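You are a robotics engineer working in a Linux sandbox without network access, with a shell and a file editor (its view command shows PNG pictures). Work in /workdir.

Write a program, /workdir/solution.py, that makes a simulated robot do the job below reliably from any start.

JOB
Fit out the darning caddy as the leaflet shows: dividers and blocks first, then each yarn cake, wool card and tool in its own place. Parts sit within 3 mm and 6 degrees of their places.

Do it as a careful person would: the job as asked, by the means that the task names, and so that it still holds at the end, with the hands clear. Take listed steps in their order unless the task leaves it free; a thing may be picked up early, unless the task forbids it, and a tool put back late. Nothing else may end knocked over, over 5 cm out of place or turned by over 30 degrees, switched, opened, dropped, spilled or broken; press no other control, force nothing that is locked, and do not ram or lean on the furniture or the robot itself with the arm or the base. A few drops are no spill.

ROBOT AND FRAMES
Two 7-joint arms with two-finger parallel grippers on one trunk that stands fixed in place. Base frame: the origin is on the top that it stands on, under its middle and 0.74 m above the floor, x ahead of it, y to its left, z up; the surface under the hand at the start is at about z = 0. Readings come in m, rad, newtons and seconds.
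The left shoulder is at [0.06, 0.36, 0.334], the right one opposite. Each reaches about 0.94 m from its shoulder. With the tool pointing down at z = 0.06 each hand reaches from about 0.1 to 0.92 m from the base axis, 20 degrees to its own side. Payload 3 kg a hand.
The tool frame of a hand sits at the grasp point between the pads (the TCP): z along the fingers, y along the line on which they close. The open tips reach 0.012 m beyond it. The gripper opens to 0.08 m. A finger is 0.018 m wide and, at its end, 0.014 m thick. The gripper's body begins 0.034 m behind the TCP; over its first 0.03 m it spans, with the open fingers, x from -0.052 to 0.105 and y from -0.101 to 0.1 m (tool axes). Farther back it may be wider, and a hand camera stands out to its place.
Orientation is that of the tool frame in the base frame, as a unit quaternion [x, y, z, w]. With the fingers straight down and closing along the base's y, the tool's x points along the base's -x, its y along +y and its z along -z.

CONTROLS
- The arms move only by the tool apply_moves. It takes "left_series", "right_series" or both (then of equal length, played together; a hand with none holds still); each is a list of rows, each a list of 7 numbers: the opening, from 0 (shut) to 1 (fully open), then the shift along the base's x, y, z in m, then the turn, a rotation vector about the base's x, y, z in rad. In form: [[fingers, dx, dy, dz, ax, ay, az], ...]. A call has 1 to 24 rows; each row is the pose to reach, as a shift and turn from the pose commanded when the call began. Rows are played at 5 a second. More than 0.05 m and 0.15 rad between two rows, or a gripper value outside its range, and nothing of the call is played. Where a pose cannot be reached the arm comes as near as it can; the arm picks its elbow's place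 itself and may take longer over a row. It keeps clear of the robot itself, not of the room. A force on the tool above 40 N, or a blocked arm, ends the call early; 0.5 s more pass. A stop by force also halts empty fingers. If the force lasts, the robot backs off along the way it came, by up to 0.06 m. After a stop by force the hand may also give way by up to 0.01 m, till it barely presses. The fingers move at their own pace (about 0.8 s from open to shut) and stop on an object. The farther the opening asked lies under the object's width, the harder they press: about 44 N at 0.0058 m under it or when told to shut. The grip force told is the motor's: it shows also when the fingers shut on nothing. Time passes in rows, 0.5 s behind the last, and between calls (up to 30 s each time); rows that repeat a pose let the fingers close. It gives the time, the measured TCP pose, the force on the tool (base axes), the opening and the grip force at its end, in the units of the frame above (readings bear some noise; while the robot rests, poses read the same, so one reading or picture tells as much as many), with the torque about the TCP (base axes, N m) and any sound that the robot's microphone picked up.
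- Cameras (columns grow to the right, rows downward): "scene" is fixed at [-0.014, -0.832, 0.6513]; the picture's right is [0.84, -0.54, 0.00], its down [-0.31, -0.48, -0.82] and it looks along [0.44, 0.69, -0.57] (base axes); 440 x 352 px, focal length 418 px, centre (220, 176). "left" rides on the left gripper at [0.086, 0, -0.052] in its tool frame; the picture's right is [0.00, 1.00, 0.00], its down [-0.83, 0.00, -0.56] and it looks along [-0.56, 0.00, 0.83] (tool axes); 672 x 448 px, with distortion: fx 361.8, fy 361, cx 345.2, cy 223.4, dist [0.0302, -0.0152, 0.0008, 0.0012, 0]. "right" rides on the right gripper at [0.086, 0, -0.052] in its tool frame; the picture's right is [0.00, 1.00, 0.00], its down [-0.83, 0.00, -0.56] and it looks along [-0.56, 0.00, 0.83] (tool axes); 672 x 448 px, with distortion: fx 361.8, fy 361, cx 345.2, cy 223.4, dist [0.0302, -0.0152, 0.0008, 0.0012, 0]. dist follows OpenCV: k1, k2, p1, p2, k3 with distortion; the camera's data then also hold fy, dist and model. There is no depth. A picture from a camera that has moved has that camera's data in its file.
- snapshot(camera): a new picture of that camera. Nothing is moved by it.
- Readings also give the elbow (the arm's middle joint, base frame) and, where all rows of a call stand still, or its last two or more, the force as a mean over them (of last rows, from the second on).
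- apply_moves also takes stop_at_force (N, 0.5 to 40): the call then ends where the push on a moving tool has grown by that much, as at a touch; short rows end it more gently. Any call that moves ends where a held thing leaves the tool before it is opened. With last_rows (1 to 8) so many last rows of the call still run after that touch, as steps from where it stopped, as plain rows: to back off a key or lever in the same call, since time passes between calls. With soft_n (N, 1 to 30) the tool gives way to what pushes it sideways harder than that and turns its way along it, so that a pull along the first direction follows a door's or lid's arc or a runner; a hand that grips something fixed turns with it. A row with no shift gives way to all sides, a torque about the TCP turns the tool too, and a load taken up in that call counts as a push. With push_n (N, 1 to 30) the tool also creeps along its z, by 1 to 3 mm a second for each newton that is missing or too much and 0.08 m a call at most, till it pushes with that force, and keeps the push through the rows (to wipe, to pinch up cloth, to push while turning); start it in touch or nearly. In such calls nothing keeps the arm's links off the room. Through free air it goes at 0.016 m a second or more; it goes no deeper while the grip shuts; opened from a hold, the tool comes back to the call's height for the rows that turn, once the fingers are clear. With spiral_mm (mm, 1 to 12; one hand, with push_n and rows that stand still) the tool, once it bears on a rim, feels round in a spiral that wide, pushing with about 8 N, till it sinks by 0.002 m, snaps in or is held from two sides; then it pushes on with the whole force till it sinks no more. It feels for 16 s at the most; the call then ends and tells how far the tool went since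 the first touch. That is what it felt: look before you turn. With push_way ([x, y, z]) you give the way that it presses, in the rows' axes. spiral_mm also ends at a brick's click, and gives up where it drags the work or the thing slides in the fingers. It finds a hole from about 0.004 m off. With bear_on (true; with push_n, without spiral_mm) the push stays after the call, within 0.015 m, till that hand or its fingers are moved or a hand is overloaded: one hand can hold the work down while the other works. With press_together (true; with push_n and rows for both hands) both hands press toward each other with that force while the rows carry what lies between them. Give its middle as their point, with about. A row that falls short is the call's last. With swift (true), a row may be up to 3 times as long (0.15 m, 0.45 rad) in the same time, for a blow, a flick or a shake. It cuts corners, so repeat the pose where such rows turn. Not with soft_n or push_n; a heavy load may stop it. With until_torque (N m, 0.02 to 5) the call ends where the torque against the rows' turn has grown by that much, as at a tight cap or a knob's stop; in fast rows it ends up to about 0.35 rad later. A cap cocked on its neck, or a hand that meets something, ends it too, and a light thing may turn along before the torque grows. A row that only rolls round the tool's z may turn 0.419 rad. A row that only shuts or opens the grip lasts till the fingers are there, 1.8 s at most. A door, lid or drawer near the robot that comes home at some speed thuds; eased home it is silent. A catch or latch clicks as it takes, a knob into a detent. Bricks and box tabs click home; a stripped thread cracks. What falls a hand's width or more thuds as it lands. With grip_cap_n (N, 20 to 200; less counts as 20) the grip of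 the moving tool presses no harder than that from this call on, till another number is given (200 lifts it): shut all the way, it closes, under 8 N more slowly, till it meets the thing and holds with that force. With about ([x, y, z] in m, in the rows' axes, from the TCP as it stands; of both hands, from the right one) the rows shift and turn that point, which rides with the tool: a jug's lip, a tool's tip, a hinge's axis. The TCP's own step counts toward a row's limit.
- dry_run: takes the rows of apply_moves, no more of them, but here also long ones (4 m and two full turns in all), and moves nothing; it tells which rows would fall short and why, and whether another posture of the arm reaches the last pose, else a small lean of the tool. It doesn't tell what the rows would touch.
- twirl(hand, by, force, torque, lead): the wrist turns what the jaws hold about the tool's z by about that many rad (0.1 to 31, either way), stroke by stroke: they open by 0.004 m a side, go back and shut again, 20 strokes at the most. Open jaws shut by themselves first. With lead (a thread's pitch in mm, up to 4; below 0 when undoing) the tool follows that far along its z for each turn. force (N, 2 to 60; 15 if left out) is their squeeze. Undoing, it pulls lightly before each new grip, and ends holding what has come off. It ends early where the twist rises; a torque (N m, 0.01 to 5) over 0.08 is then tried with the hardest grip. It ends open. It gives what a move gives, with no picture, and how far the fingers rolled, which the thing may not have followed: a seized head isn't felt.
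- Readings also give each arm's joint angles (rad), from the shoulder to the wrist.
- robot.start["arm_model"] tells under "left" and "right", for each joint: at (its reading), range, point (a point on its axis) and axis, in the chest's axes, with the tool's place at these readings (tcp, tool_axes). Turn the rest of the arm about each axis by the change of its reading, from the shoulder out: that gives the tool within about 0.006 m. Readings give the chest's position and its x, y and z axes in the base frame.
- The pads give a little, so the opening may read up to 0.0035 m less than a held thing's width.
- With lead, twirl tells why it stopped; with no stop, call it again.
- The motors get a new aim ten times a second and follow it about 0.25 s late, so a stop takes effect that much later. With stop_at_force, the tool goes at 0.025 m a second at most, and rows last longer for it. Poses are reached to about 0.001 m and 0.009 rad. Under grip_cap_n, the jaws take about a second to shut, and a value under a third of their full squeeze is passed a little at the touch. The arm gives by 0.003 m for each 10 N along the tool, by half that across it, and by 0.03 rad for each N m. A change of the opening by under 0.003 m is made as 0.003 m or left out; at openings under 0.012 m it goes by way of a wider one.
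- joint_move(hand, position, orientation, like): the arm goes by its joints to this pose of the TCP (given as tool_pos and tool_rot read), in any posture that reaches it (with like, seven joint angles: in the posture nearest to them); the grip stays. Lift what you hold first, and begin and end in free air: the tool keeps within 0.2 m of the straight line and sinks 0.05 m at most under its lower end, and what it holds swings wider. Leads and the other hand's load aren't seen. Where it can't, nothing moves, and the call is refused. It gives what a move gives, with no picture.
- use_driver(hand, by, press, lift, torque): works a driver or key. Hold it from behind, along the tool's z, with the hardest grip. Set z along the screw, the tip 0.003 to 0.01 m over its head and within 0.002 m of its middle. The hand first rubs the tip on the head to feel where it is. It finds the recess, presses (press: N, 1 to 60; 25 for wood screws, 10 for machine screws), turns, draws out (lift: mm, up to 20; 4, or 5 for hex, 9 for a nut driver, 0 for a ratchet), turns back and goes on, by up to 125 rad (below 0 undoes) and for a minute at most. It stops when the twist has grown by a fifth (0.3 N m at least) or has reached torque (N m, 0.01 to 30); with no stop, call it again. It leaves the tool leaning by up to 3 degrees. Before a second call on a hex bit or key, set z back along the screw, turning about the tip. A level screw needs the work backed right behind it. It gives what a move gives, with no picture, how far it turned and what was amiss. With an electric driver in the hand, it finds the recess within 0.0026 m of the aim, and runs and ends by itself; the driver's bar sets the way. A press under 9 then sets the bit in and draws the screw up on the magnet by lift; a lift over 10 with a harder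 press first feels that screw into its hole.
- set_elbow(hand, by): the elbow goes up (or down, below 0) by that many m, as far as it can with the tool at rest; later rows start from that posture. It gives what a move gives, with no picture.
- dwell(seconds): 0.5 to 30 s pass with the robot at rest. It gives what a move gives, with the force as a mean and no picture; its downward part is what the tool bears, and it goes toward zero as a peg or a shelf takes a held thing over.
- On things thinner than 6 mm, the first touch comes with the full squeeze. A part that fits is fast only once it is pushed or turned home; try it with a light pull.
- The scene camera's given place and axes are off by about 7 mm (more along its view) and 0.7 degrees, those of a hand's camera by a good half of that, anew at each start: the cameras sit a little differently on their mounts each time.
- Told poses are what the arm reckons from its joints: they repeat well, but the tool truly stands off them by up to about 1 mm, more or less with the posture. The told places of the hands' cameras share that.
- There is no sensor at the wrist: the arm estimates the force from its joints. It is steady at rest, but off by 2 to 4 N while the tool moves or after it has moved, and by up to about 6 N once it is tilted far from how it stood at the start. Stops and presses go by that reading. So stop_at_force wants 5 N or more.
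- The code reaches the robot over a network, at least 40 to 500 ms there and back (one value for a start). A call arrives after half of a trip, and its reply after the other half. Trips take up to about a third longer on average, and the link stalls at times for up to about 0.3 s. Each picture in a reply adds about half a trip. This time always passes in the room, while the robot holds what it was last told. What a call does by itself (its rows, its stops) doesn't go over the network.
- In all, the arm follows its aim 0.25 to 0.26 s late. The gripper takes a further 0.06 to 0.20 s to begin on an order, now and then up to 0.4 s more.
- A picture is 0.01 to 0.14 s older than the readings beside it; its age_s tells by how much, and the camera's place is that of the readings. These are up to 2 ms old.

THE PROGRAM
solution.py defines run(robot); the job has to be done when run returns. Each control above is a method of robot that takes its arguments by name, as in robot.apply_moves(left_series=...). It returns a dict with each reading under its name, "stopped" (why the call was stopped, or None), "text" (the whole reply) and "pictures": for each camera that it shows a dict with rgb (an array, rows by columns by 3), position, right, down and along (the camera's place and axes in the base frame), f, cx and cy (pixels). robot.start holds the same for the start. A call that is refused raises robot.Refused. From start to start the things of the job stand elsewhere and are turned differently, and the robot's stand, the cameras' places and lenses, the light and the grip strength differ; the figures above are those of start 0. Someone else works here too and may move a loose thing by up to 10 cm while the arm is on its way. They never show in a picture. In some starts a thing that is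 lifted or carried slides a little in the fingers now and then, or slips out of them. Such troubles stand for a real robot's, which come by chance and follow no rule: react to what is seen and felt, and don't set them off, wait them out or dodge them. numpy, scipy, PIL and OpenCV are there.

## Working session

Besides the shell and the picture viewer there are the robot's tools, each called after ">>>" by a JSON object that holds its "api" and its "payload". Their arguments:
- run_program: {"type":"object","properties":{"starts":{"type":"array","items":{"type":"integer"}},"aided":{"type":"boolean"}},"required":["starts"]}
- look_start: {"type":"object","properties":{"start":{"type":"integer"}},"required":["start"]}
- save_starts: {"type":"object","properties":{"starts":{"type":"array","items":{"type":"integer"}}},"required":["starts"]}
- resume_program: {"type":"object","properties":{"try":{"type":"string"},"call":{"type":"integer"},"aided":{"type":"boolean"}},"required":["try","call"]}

Start 0 reads:
t: 0.0
left_tool_pos: [0.6534, 0.0915, 0.2642]
left_tool_rot: [0.0, 1.0, 0.0, 0.0]
left_force: [0.0, 0.0, 0.0]
left_torque: [0.0, 0.0, 0.0]
left_opening: 0.0799
left_grip_force: 0.0
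left_joint angles: [0.304, 0.375, 0.138, 1.74, -0.059, 1.03, 0.461]
left_elbow: [0.24, 0.2919, 0.5981]
right_tool_pos: [0.4719, -0.3596, 0.3468]
right_tool_rot: [0.0, 1.0, -0.001, -0.001]
right_force: [0.0, 0.0, 0.0]
right_torque: [0.0, 0.0, 0.0]
right_opening: 0.0799
right_grip_force: 0.1
right_joint angles: [-0.01, -0.424, 0.01, 2.47, 0.003, 1.098, -0.002]
right_elbow: [0.0052, -0.3592, 0.6562]
chest position: [0.0, 0.0, 0.3341]
chest axes: [[1.0, 0.0, 0.0], [0.0, 1.0, 0.0], [0.0, 0.0, 1.0]]
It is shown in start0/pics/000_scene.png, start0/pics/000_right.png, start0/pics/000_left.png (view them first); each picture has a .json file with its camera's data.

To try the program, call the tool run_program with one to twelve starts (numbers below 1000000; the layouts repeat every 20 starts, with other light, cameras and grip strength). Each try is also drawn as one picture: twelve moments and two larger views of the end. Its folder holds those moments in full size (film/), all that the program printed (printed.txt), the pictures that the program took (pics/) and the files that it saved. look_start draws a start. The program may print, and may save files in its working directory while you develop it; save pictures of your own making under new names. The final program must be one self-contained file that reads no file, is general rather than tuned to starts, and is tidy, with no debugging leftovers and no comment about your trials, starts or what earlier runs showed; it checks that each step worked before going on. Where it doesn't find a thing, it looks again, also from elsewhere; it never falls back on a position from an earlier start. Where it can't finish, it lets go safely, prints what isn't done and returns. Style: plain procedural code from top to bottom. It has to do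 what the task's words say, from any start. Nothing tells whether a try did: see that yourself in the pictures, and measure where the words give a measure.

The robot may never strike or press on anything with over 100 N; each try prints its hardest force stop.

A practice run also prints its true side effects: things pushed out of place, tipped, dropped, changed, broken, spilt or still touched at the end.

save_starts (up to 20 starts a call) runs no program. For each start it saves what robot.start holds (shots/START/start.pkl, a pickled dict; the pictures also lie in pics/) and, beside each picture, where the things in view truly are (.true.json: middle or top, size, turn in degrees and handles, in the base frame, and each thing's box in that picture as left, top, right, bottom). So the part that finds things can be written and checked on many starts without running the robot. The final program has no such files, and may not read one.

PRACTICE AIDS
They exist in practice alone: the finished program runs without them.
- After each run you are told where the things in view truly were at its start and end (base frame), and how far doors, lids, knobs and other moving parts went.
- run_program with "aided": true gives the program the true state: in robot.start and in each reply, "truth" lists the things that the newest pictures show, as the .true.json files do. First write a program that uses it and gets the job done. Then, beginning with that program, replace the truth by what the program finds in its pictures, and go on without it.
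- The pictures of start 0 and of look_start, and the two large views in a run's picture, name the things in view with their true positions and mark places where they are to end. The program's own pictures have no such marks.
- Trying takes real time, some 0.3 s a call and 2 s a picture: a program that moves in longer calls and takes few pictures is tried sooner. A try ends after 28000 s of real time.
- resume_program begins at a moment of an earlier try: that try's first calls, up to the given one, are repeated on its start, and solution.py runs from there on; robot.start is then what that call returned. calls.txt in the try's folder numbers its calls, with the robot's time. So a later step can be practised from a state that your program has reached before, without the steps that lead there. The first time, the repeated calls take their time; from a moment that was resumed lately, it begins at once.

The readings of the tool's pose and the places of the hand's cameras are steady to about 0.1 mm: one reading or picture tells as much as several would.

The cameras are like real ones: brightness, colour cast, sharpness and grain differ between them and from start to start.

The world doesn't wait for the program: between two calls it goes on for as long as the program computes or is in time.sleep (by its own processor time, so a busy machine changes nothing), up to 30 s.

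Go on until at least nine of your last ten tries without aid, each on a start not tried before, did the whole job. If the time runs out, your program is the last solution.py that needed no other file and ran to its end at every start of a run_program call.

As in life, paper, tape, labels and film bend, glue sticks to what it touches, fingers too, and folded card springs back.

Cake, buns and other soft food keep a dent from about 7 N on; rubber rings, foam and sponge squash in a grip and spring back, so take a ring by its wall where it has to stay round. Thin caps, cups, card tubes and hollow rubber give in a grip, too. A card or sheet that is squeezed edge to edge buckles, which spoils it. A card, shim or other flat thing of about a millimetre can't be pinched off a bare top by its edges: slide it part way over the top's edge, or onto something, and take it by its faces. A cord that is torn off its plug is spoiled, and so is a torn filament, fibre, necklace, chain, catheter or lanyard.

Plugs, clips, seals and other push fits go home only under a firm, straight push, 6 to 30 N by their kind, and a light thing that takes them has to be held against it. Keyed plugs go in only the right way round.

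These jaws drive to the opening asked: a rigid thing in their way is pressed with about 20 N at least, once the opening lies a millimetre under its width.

```bash
cd /workdir; ls -laR . | head -50; cat start0/pics/*.json; nproc; free -g; python3 -c "import cv2, scipy, numpy; print(cv2.__version__, scipy.__version__, numpy.__version__)"
```

```text
.:
total 16
drwxr-xr-x  4 agent agent 4096 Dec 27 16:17 .
drwxr-xr-x 22 root  root  4096 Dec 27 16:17 ..
drwxr-xr-x  2 agent agent 4096 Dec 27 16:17 pics
drwxr-xr-x  3 agent agent 4096 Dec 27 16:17 start0

./pics:
total 8
drwxr-xr-x 2 agent agent 4096 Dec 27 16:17 .
drwxr-xr-x 4 agent agent 4096 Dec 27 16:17 ..

./start0:
total 12
drwxr-xr-x 3 agent agent 4096 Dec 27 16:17 .
drwxr-xr-x 4 agent agent 4096 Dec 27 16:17 ..
drwxr-xr-x 2 agent agent 4096 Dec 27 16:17 pics

./start0/pics:
total 1068
drwxr-xr-x 2 agent agent   4096 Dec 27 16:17 .
drwxr-xr-x 3 agent agent   4096 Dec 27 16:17 ..
-rw-r--r-- 1 agent agent    269 Jan  1  1970 000_left.json
-rw-r--r-- 1 agent agent 414543 Jan  1  1970 000_left.png
-rw-r--r-- 1 agent agent    276 Jan  1  1970 000_right.json
-rw-r--r-- 1 agent agent 359579 Jan  1  1970 000_right.png
-rw-r--r-- 1 agent agent    197 Jan  1  1970 000_scene.json
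-rw-r--r-- 1 agent agent 292235 Jan  1  1970 000_scene.png
{"position": [0.5666, 0.0919, 0.3165], "right": [-0.0004, 1.0, -0.0002], "down": [0.827, 0.0004, 0.5621], "along": [0.5621, 0.0, -0.827], "f": 361.8, "cx": 345.2, "cy": 223.4, "fy": 361.0, "dist": [0.0302, -0.0152, 0.0008, 0.0012, 0], "model": "radial", "age_s": 0.045}{"position": [0.3872, -0.3608, 0.3998], "right": [-0.0013, 1.0, -0.0026], "down": [0.8277, 0.0026, 0.5612], "along": [0.5612, -0.0014, -0.8277], "f": 361.8, "cx": 345.2, "cy": 223.4, "fy": 361.0, "dist": [0.0302, -0.0152, 0.0008, 0.0012, 0], "model": "radial", "age_s": 0.041}{"position": [-0.014, -0.832, 0.6513], "right": [0.8416, -0.5402, 0.0], "down": [-0.308, -0.4799, -0.8215], "along": [0.4437, 0.6913, -0.5702], "f": 418.2, "cx": 220.0, "cy": 176.0, "age_s": 0.044}2
               total        used        free      shared  buff/cache   available
Mem:               3           0           3           0           0           3
Swap:              0           0           0
4.12.0 1.16.1 2.3.5
```

View /workdir/start0/pics/000_scene.png

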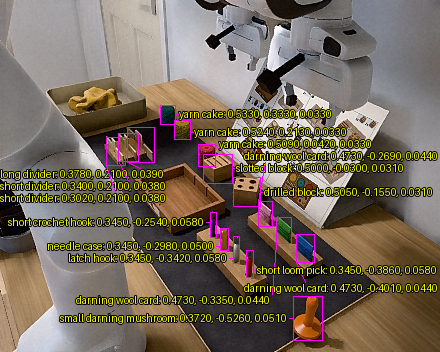

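View /workdir/start0/pics/000_right.png

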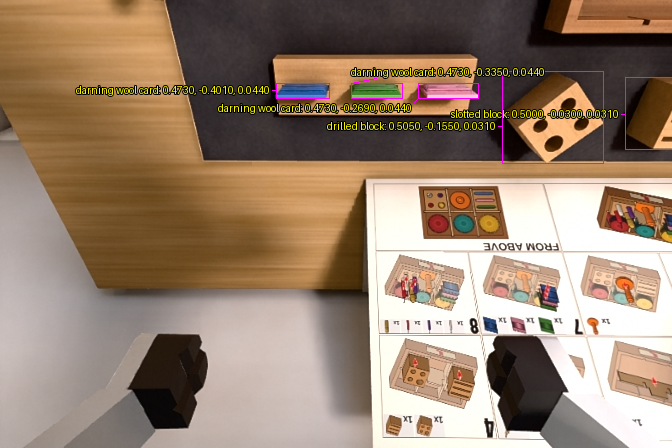

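View /workdir/start0/pics/000_left.png

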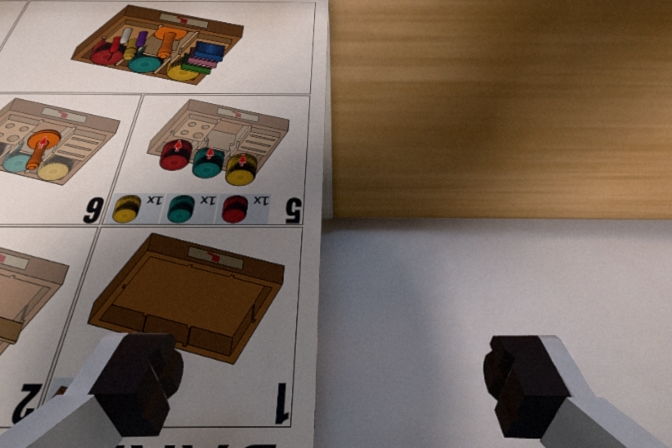

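>>> {"api": "save_starts", "payload": {"starts": [0,1,2,3,4,5,6,7,8,9,10,11,12,13,14,15,16,17,18,19]}}

```text
shots/0: start.pkl, pics/000_scene.true.json, pics/000_right.true.json, pics/000_left.true.json
shots/1: start.pkl, pics/000_scene.true.json, pics/000_right.true.json, pics/000_left.true.json
shots/2: start.pkl, pics/000_scene.true.json, pics/000_right.true.json, pics/000_left.true.json
shots/3: start.pkl, pics/000_scene.true.json, pics/000_right.true.json, pics/000_left.true.json
shots/4: start.pkl, pics/000_scene.true.json, pics/000_right.true.json, pics/000_left.true.json
shots/5: start.pkl, pics/000_scene.true.json, pics/000_right.true.json, pics/000_left.true.json
shots/6: start.pkl, pics/000_scene.true.json, pics/000_right.true.json, pics/000_left.true.json
shots/7: start.pkl, pics/000_scene.true.json, pics/000_right.true.json, pics/000_left.true.json
shots/8: start.pkl, pics/000_scene.true.json, pics/000_right.true.json, pics/000_left.true.json
shots/9: start.pkl, pics/000_scene.true.json, pics/000_right.true.json, pics/000_left.true.json
shots/10: start.pkl, pics/000_scene.true.json, pics/000_right.true.json, pics/000_left.true.json
shots/11: start.pkl, pics/000_scene.true.json, pics/000_right.true.json, pics/000_left.true.json
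shots/12: start.pkl, pics/000_scene.true.json, pics/000_right.true.json, pics/000_left.true.json
shots/13: start.pkl, pics/000_scene.true.json, pics/000_right.true.json, pics/000_left.true.json
shots/14: start.pkl, pics/000_scene.true.json, pics/000_right.true.json, pics/000_left.true.json
shots/15: start.pkl, pics/000_scene.true.json, pics/000_right.true.json, pics/000_left.true.json
shots/16: start.pkl, pics/000_scene.true.json, pics/000_right.true.json, pics/000_left.true.json
shots/17: start.pkl, pics/000_scene.true.json, pics/000_right.true.json, pics/000_left.true.json
shots/18: start.pkl, pics/000_scene.true.json, pics/000_right.true.json, pics/000_left.true.json
shots/19: start.pkl, pics/000_scene.true.json, pics/000_right.true.json, pics/000_left.true.json
```

>>> {"api": "look_start", "payload": {"start": 1}}

```text
t: 0.0
left_tool_pos: [0.5549, 0.1888, 0.2598]
left_tool_rot: [0.0, 1.0, 0.0, 0.0]
left_force: [0.0, 0.0, 0.0]
left_torque: [0.0, 0.0, 0.0]
left_opening: 0.08
left_grip_force: 0.1
left_joint angles: [0.253, 0.016, 0.08, 2.248, -0.002, 0.878, 0.335]
left_elbow: [0.143, 0.332, 0.649]
right_tool_pos: [0.5067, -0.3323, 0.3549]
right_tool_rot: [0.0, 1.0, 0.0, 0.0]
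right_force: [0.0, 0.0, 0.0]
right_torque: [0.0, 0.0, 0.0]
right_opening: 0.08
right_grip_force: 0.0
right_joint angles: [0.002, -0.319, 0.056, 2.354, 0.021, 1.107, 0.045]
right_elbow: [0.0389, -0.3549, 0.6601]
chest position: [0.0001, 0.0001, 0.3342]
chest axes: [[1.0, 0.0, 0.0], [0.0, 1.0, 0.0], [0.0, 0.0, 1.0]]
pictures: runs/002_start1/pics/000_scene.png, runs/002_start1/pics/000_right.png, runs/002_start1/pics/000_left.png
```

```bash
cd /workdir; ls shots/0 shots/0/pics; cat shots/0/pics/000_scene.true.json; echo; cat shots/0/pics/000_right.true.json; echo; cat shots/0/pics/000_left.true.json; python3 -c "
import pickle
d=pickle.load(open('shots/0/start.pkl','rb'))
for k,v in d.items():
    if k!='pictures': print(k, v)
for k,v in d['pictures'].items(): print(k,{a:(b if a!='rgb' else b.shape) for a,b in v.items()})
"
```

```text
shots/0:
pics
start.pkl

shots/0/pics:
000_left.json
000_left.png
000_left.true.json
000_right.json
000_right.png
000_right.true.json
000_scene.json
000_scene.png
000_scene.true.json
{"time_s": 0.0, "things": [{"name": "long divider", "centre": [0.378, 0.21, 0.039], "size": [0.183, 0.004, 0.052], "yaw": -90.0, "tilt": 0, "foot_top_z": [0.013, 0.065], "box": [127, 127, 154, 162]}, {"name": "short divider", "centre": [0.34, 0.21, 0.038], "size": [0.131, 0.004, 0.05], "yaw": -90.0, "tilt": 0, "foot_top_z": [0.013, 0.063], "box": [118, 133, 138, 161]}, {"name": "short divider", "centre": [0.302, 0.21, 0.038], "size": [0.131, 0.004, 0.05], "yaw": -90.0, "tilt": 0, "foot_top_z": [0.013, 0.063], "box": [106, 137, 125, 165]}, {"name": "yarn cake", "centre": [0.524, 0.213, 0.033], "size": [0.049, 0.049, 0.048], "yaw": 123.0, "tilt": 0, "foot_top_z": [0.009, 0.057], "box": [174, 120, 190, 139]}, {"name": "yarn cake", "centre": [0.533, 0.333, 0.033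], "size": [0.049, 0.049, 0.048], "yaw": 70.0, "tilt": 0, "foot_top_z": [0.009, 0.057], "box": [160, 105, 175, 124]}, {"name": "yarn cake", "centre": [0.509, 0.042, 0.033], "size": [0.049, 0.049, 0.048], "yaw": -94.0, "tilt": 0, "foot_top_z": [0.009, 0.057], "box": [198, 144, 215, 166]}, {"name": "slotted block", "centre": [0.5, -0.03, 0.031], "size": [0.054, 0.058, 0.044], "yaw": -90.0, "tilt": 0, "foot_top_z": [0.009, 0.053], "box": [203, 154, 232, 183]}, {"name": "drilled block", "centre": [0.505, -0.155, 0.031], "size": [0.054, 0.058, 0.044], "yaw": -134.0, "tilt": 0, "foot_top_z": [0.009, 0.053], "box": [233, 177, 260, 206]}, {"name": "small darning mushroom", "centre": [0.372, -0.526, 0.051], "size": [0.05, 0.05, 0.084], "yaw": 39.0, "tilt": 0, "foot_top_z": [0.009, 0.093], "box": [293, 296, 322, 340]}, {"name": "darning wool card", "centre": [0.473, -0.401, 0.044], "size": [0.044, 0.007, 0.062], "yaw": -90.0, "tilt": 3, "foot_top_z": [0.013, 0.075], "box": [296, 234, 314, 262]}, {"name": "darning wool card", "centre": [0.473, -0.269, 0.044], "size": [0.044, 0.007, 0.062], "yaw": -90.0, "tilt": 3, "foot_top_z": [0.013, 0.075], "box": [258, 201, 272, 226]}, {"name": "darning wool card", "centre": [0.473, -0.335, 0.044], "size": [0.044, 0.007, 0.062], "yaw": -90.0, "tilt": 3, "foot_top_z": [0.013, 0.075], "box": [276, 217, 291, 243]}, {"name": "short loom pick", "centre": [0.345, -0.386, 0.058], "size": [0.012, 0.012, 0.09], "yaw": -90.0, "tilt": 0, "foot_top_z": [0.013, 0.103], "box": [246, 250, 253, 277]}, {"name": "short crochet hook", "centre": [0.345, -0.254, 0.058], "size": [0.012, 0.012, 0.09], "yaw": -90.0, "tilt": 0, "foot_top_z": [0.013, 0.103], "box": [210, 212, 216, 237]}, {"name": "latch hook", "centre": [0.345, -0.342, 0.058], "size": [0.012, 0.012, 0.09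], "yaw": -90.0, "tilt": 0, "foot_top_z": [0.013, 0.103], "box": [233, 236, 239, 263]}, {"name": "needle case", "centre": [0.345, -0.298, 0.05], "size": [0.016, 0.016, 0.073], "yaw": -90.0, "tilt": 0, "foot_top_z": [0.013, 0.086], "box": [220, 228, 228, 250]}]}
{"time_s": 0.0, "things": [{"name": "long divider", "centre": [0.378, 0.21, 0.039], "size": [0.183, 0.004, 0.052], "yaw": -90.0, "tilt": 0, "foot_top_z": [0.013, 0.065]}, {"name": "short divider", "centre": [0.34, 0.21, 0.038], "size": [0.131, 0.004, 0.05], "yaw": -90.0, "tilt": 0, "foot_top_z": [0.013, 0.063]}, {"name": "short divider", "centre": [0.302, 0.21, 0.038], "size": [0.131, 0.004, 0.05], "yaw": -90.0, "tilt": 0, "foot_top_z": [0.013, 0.063]}, {"name": "yarn cake", "centre": [0.524, 0.213, 0.033], "size": [0.049, 0.049, 0.048], "yaw": 123.0, "tilt": 0, "foot_top_z": [0.009, 0.057]}, {"name": "yarn cake", "centre": [0.533, 0.333, 0.033], "size": [0.049, 0.049, 0.048], "yaw": 70.0, "tilt": 0, "foot_top_z": [0.009, 0.057]}, {"name": "yarn cake", "centre": [0.509, 0.042, 0.033], "size": [0.049, 0.049, 0.048], "yaw": -94.0, "tilt": 0, "foot_top_z": [0.009, 0.057]}, {"name": "slotted block", "centre": [0.5, -0.03, 0.031], "size": [0.054, 0.058, 0.044], "yaw": -90.0, "tilt": 0, "foot_top_z": [0.009, 0.053], "box": [625, 77, 695, 149]}, {"name": "drilled block", "centre": [0.505, -0.155, 0.031], "size": [0.054, 0.058, 0.044], "yaw": -134.0, "tilt": 0, "foot_top_z": [0.009, 0.053], "box": [502, 71, 603, 163]}, {"name": "small darning mushroom", "centre": [0.372, -0.526, 0.051], "size": [0.05, 0.05, 0.084], "yaw": 39.0, "tilt": 0, "foot_top_z": [0.009, 0.093]}, {"name": "darning wool card", "centre": [0.473, -0.401, 0.044], "size": [0.044, 0.007, 0.062], "yaw": -90.0, "tilt": 3, "foot_top_z": [0.013, 0.075], "box":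 [276, 83, 329, 98]}, {"name": "darning wool card", "centre": [0.473, -0.269, 0.044], "size": [0.044, 0.007, 0.062], "yaw": -90.0, "tilt": 3, "foot_top_z": [0.013, 0.075], "box": [418, 83, 478, 98]}, {"name": "darning wool card", "centre": [0.473, -0.335, 0.044], "size": [0.044, 0.007, 0.062], "yaw": -90.0, "tilt": 3, "foot_top_z": [0.013, 0.075], "box": [351, 83, 402, 98]}, {"name": "short loom pick", "centre": [0.345, -0.386, 0.058], "size": [0.012, 0.012, 0.09], "yaw": -90.0, "tilt": 0, "foot_top_z": [0.013, 0.103]}, {"name": "short crochet hook", "centre": [0.345, -0.254, 0.058], "size": [0.012, 0.012, 0.09], "yaw": -90.0, "tilt": 0, "foot_top_z": [0.013, 0.103]}, {"name": "latch hook", "centre": [0.345, -0.342, 0.058], "size": [0.012, 0.012, 0.09], "yaw": -90.0, "tilt": 0, "foot_top_z": [0.013, 0.103]}, {"name": "needle case", "centre": [0.345, -0.298, 0.05], "size": [0.016, 0.016, 0.073], "yaw": -90.0, "tilt": 0, "foot_top_z": [0.013, 0.086]}]}
{"time_s": 0.0, "things": [{"name": "long divider", "centre": [0.378, 0.21, 0.039], "size": [0.183, 0.004, 0.052], "yaw": -90.0, "tilt": 0, "foot_top_z": [0.013, 0.065]}, {"name": "short divider", "centre": [0.34, 0.21, 0.038], "size": [0.131, 0.004, 0.05], "yaw": -90.0, "tilt": 0, "foot_top_z": [0.013, 0.063]}, {"name": "short divider", "centre": [0.302, 0.21, 0.038], "size": [0.131, 0.004, 0.05], "yaw": -90.0, "tilt": 0, "foot_top_z": [0.013, 0.063]}, {"name": "yarn cake", "centre": [0.524, 0.213, 0.033], "size": [0.049, 0.049, 0.048], "yaw": 123.0, "tilt": 0, "foot_top_z": [0.009, 0.057]}, {"name": "yarn cake", "centre": [0.533, 0.333, 0.033], "size": [0.049, 0.049, 0.048], "yaw": 70.0, "tilt": 0, "foot_top_z": [0.009, 0.057]}, {"name": "yarn cake", "centre": [0.509, 0.042, 0.033], "size": [0.049, 0.049, 0.048], "yaw": -94.0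, "tilt": 0, "foot_top_z": [0.009, 0.057]}, {"name": "slotted block", "centre": [0.5, -0.03, 0.031], "size": [0.054, 0.058, 0.044], "yaw": -90.0, "tilt": 0, "foot_top_z": [0.009, 0.053]}, {"name": "drilled block", "centre": [0.505, -0.155, 0.031], "size": [0.054, 0.058, 0.044], "yaw": -134.0, "tilt": 0, "foot_top_z": [0.009, 0.053]}, {"name": "small darning mushroom", "centre": [0.372, -0.526, 0.051], "size": [0.05, 0.05, 0.084], "yaw": 39.0, "tilt": 0, "foot_top_z": [0.009, 0.093]}, {"name": "darning wool card", "centre": [0.473, -0.401, 0.044], "size": [0.044, 0.007, 0.062], "yaw": -90.0, "tilt": 3, "foot_top_z": [0.013, 0.075]}, {"name": "darning wool card", "centre": [0.473, -0.269, 0.044], "size": [0.044, 0.007, 0.062], "yaw": -90.0, "tilt": 3, "foot_top_z": [0.013, 0.075]}, {"name": "darning wool card", "centre": [0.473, -0.335, 0.044], "size": [0.044, 0.007, 0.062], "yaw": -90.0, "tilt": 3, "foot_top_z": [0.013, 0.075]}, {"name": "short loom pick", "centre": [0.345, -0.386, 0.058], "size": [0.012, 0.012, 0.09], "yaw": -90.0, "tilt": 0, "foot_top_z": [0.013, 0.103]}, {"name": "short crochet hook", "centre": [0.345, -0.254, 0.058], "size": [0.012, 0.012, 0.09], "yaw": -90.0, "tilt": 0, "foot_top_z": [0.013, 0.103]}, {"name": "latch hook", "centre": [0.345, -0.342, 0.058], "size": [0.012, 0.012, 0.09], "yaw": -90.0, "tilt": 0, "foot_top_z": [0.013, 0.103]}, {"name": "needle case", "centre": [0.345, -0.298, 0.05], "size": [0.016, 0.016, 0.073], "yaw": -90.0, "tilt": 0, "foot_top_z": [0.013, 0.086]}]}stopped None
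text t: 0.0
left_tool_pos: [0.6534, 0.0915, 0.2642]
left_tool_rot: [0.0, 1.0, 0.0, 0.0]
left_force: [0.0, 0.0, 0.0]
left_torque: [0.0, 0.0, 0.0]
left_opening: 0.0799
left_grip_force: 0.0
left_joint angles: [0.304, 0.375, 0.138, 1.74, -0.059, 1.03, 0.461]
left_elbow: [0.24, 0.2919, 0.5981]
right_tool_pos: [0.4719, -0.3596, 0.3468]
right_tool_rot: [0.0, 1.0, -0.001, -0.001]
right_force: [0.0, 0.0, 0.0]
right_torque: [0.0, 0.0, 0.0]
right_opening: 0.0799
right_grip_force: 0.1
right_joint angles: [-0.01, -0.424, 0.01, 2.47, 0.003, 1.098, -0.002]
right_elbow: [0.0052, -0.3592, 0.6562]
chest position: [0.0, 0.0, 0.3341]
chest axes: [[1.0, 0.0, 0.0], [0.0, 1.0, 0.0], [0.0, 0.0, 1.0]]
t 0.0
left_tool_pos [0.6534, 0.0915, 0.2642]
left_tool_rot [0.0, 1.0, 0.0, 0.0]
left_force [0.0, 0.0, 0.0]
left_torque [0.0, 0.0, 0.0]
left_opening 0.0799
left_grip_force 0.0
left_joint angles [0.304, 0.375, 0.138, 1.74, -0.059, 1.03, 0.461]
left_elbow [0.24, 0.2919, 0.5981]
right_tool_pos [0.4719, -0.3596, 0.3468]
right_tool_rot [0.0, 1.0, -0.001, -0.001]
right_force [0.0, 0.0, 0.0]
right_torque [0.0, 0.0, 0.0]
right_opening 0.0799
right_grip_force 0.1
right_joint angles [-0.01, -0.424, 0.01, 2.47, 0.003, 1.098, -0.002]
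right_elbow [0.0052, -0.3592, 0.6562]
chest position [0.0, 0.0, 0.3341]
chest axes [[1.0, 0.0, 0.0], [0.0, 1.0, 0.0], [0.0, 0.0, 1.0]]
arm_model {'left': {'at': [0.30299, 0.37507, 0.13788, 1.73992, -0.05917, 1.03044, 0.46147], 'range': [[-2.86234, 2.86234], [-1.72788, 1.72788], [-2.86234, 2.86234], [0.10472, 3.03687], [-2.86234, 2.86234], [-0.57596, 3.12414], [-3.64774, 2.07694]], 'point': [[0.06, 0.36, 0.0], [0.06, 0.36, 0.0], [0.1705, 0.3255, 0.2941], [0.2397, 0.292, 0.2641], [0.5746, 0.1308, 0.1373], [0.5746, 0.1308, 0.1373], [0.6535, 0.0916, 0.0303]], 'axis': [[0.0, 0.0, -1.0], [0.2983, 0.9545, 0.0], [-0.3497, 0.1093, -0.9305], [0.4175, 0.9073, -0.0503], [-0.7679, 0.3819, 0.5143], [0.4455, 0.8953, 0.0003], [-0.0003, -0.0002, 1.0]], 'slides': [False, False, False, False, False, False, False], 'tcp': [0.6535, 0.0916, -0.0697], 'tool_axes': [[-1.0, 0.0003, -0.0003], [0.0003, 1.0, 0.0002], [0.0003, 0.0002, -1.0]]}, 'right': {'at': [-0.00995, -0.42499, 0.01082, 2.46999, 0.00279, 1.09729, -0.00209], 'range': [[-2.86234, 2.86234], [-1.72788, 1.72788], [-2.86234, 2.86234], [0.10472, 3.03687], [-2.86234, 2.86234], [-0.57596, 3.12414], [-3.64774, 2.07694]], 'point': [[0.06, -0.36, 0.0], [0.06, -0.36, 0.0], [-0.0703, -0.3587, 0.2879], [0.0049, -0.3586, 0.3219], [0.3842, -0.359, 0.2199], [0.3842, -0.359, 0.2199], [0.4721, -0.3594, 0.1129]], 'axis': [[0.0, 0.0, 1.0], [0.0099, 1.0, 0.0], [-0.4122, 0.0041, 0.9111], [0.0001, 1.0, -0.0045], [0.8896, -0.0021, -0.4568], [0.0013, 1.0, -0.002], [-0.0009, -0.002, -1.0]], 'slides': [False, False, False, False, False, False, False], 'tcp': [0.472, -0.3596, 0.0129], 'tool_axes': [[-1.0, -0.0008, 0.0009], [-0.0008, 1.0, -0.002], [-0.0009, -0.002, -1.0]]}}
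scene {'position': array([-0.014 , -0.832 ,  0.6513]), 'right': array([ 0.8416, -0.5402,  0.    ]), 'down': array([-0.308 , -0.4799, -0.8215]), 'along': array([ 0.4437,  0.6913, -0.5702]), 'f': 418.2, 'cx': 220.0, 'cy': 176.0, 'age_s': 0.044, 'rgb': (352, 440, 3)}
right {'position': array([ 0.3872, -0.3608,  0.3998]), 'right': array([-0.0013,  1.    , -0.0026]), 'down': array([0.8277, 0.0026, 0.5612]), 'along': array([ 0.5612, -0.0014, -0.8277]), 'f': 361.8, 'cx': 345.2, 'cy': 223.4, 'fy': 361.0, 'dist': array([ 0.0302, -0.0152,  0.0008,  0.0012,  0.    ]), 'model': 'radial', 'age_s': 0.041, 'rgb': (448, 672, 3)}
left {'position': array([0.5666, 0.0919, 0.3165]), 'right': array([-4.e-04,  1.e+00, -2.e-04]), 'down': array([8.270e-01, 4.000e-04, 5.621e-01]), 'along': array([ 0.5621,  0.    , -0.827 ]), 'f': 361.8, 'cx': 345.2, 'cy': 223.4, 'fy': 361.0, 'dist': array([ 0.0302, -0.0152,  0.0008,  0.0012,  0.    ]), 'model': 'radial', 'age_s': 0.045, 'rgb': (448, 672, 3)}
```

```bash
cd /workdir; mkdir -p v; python3 -c "
from PIL import Image
for k in range(2):
    W=Image.new('RGB',(440*4,352*3))
    for i in range(10):
        im=Image.open(f'shots/{k*10+i}/pics/000_scene.png'); W.paste(im,((i%4)*440,(i//4)*352))
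    W.save(f'v/scenes{k}.png')
Image.open('shots/0/pics/000_scene.png').resize((1320,1056),Image.LANCZOS).save('v/s0.png')
"
```

```text
(no output)
```

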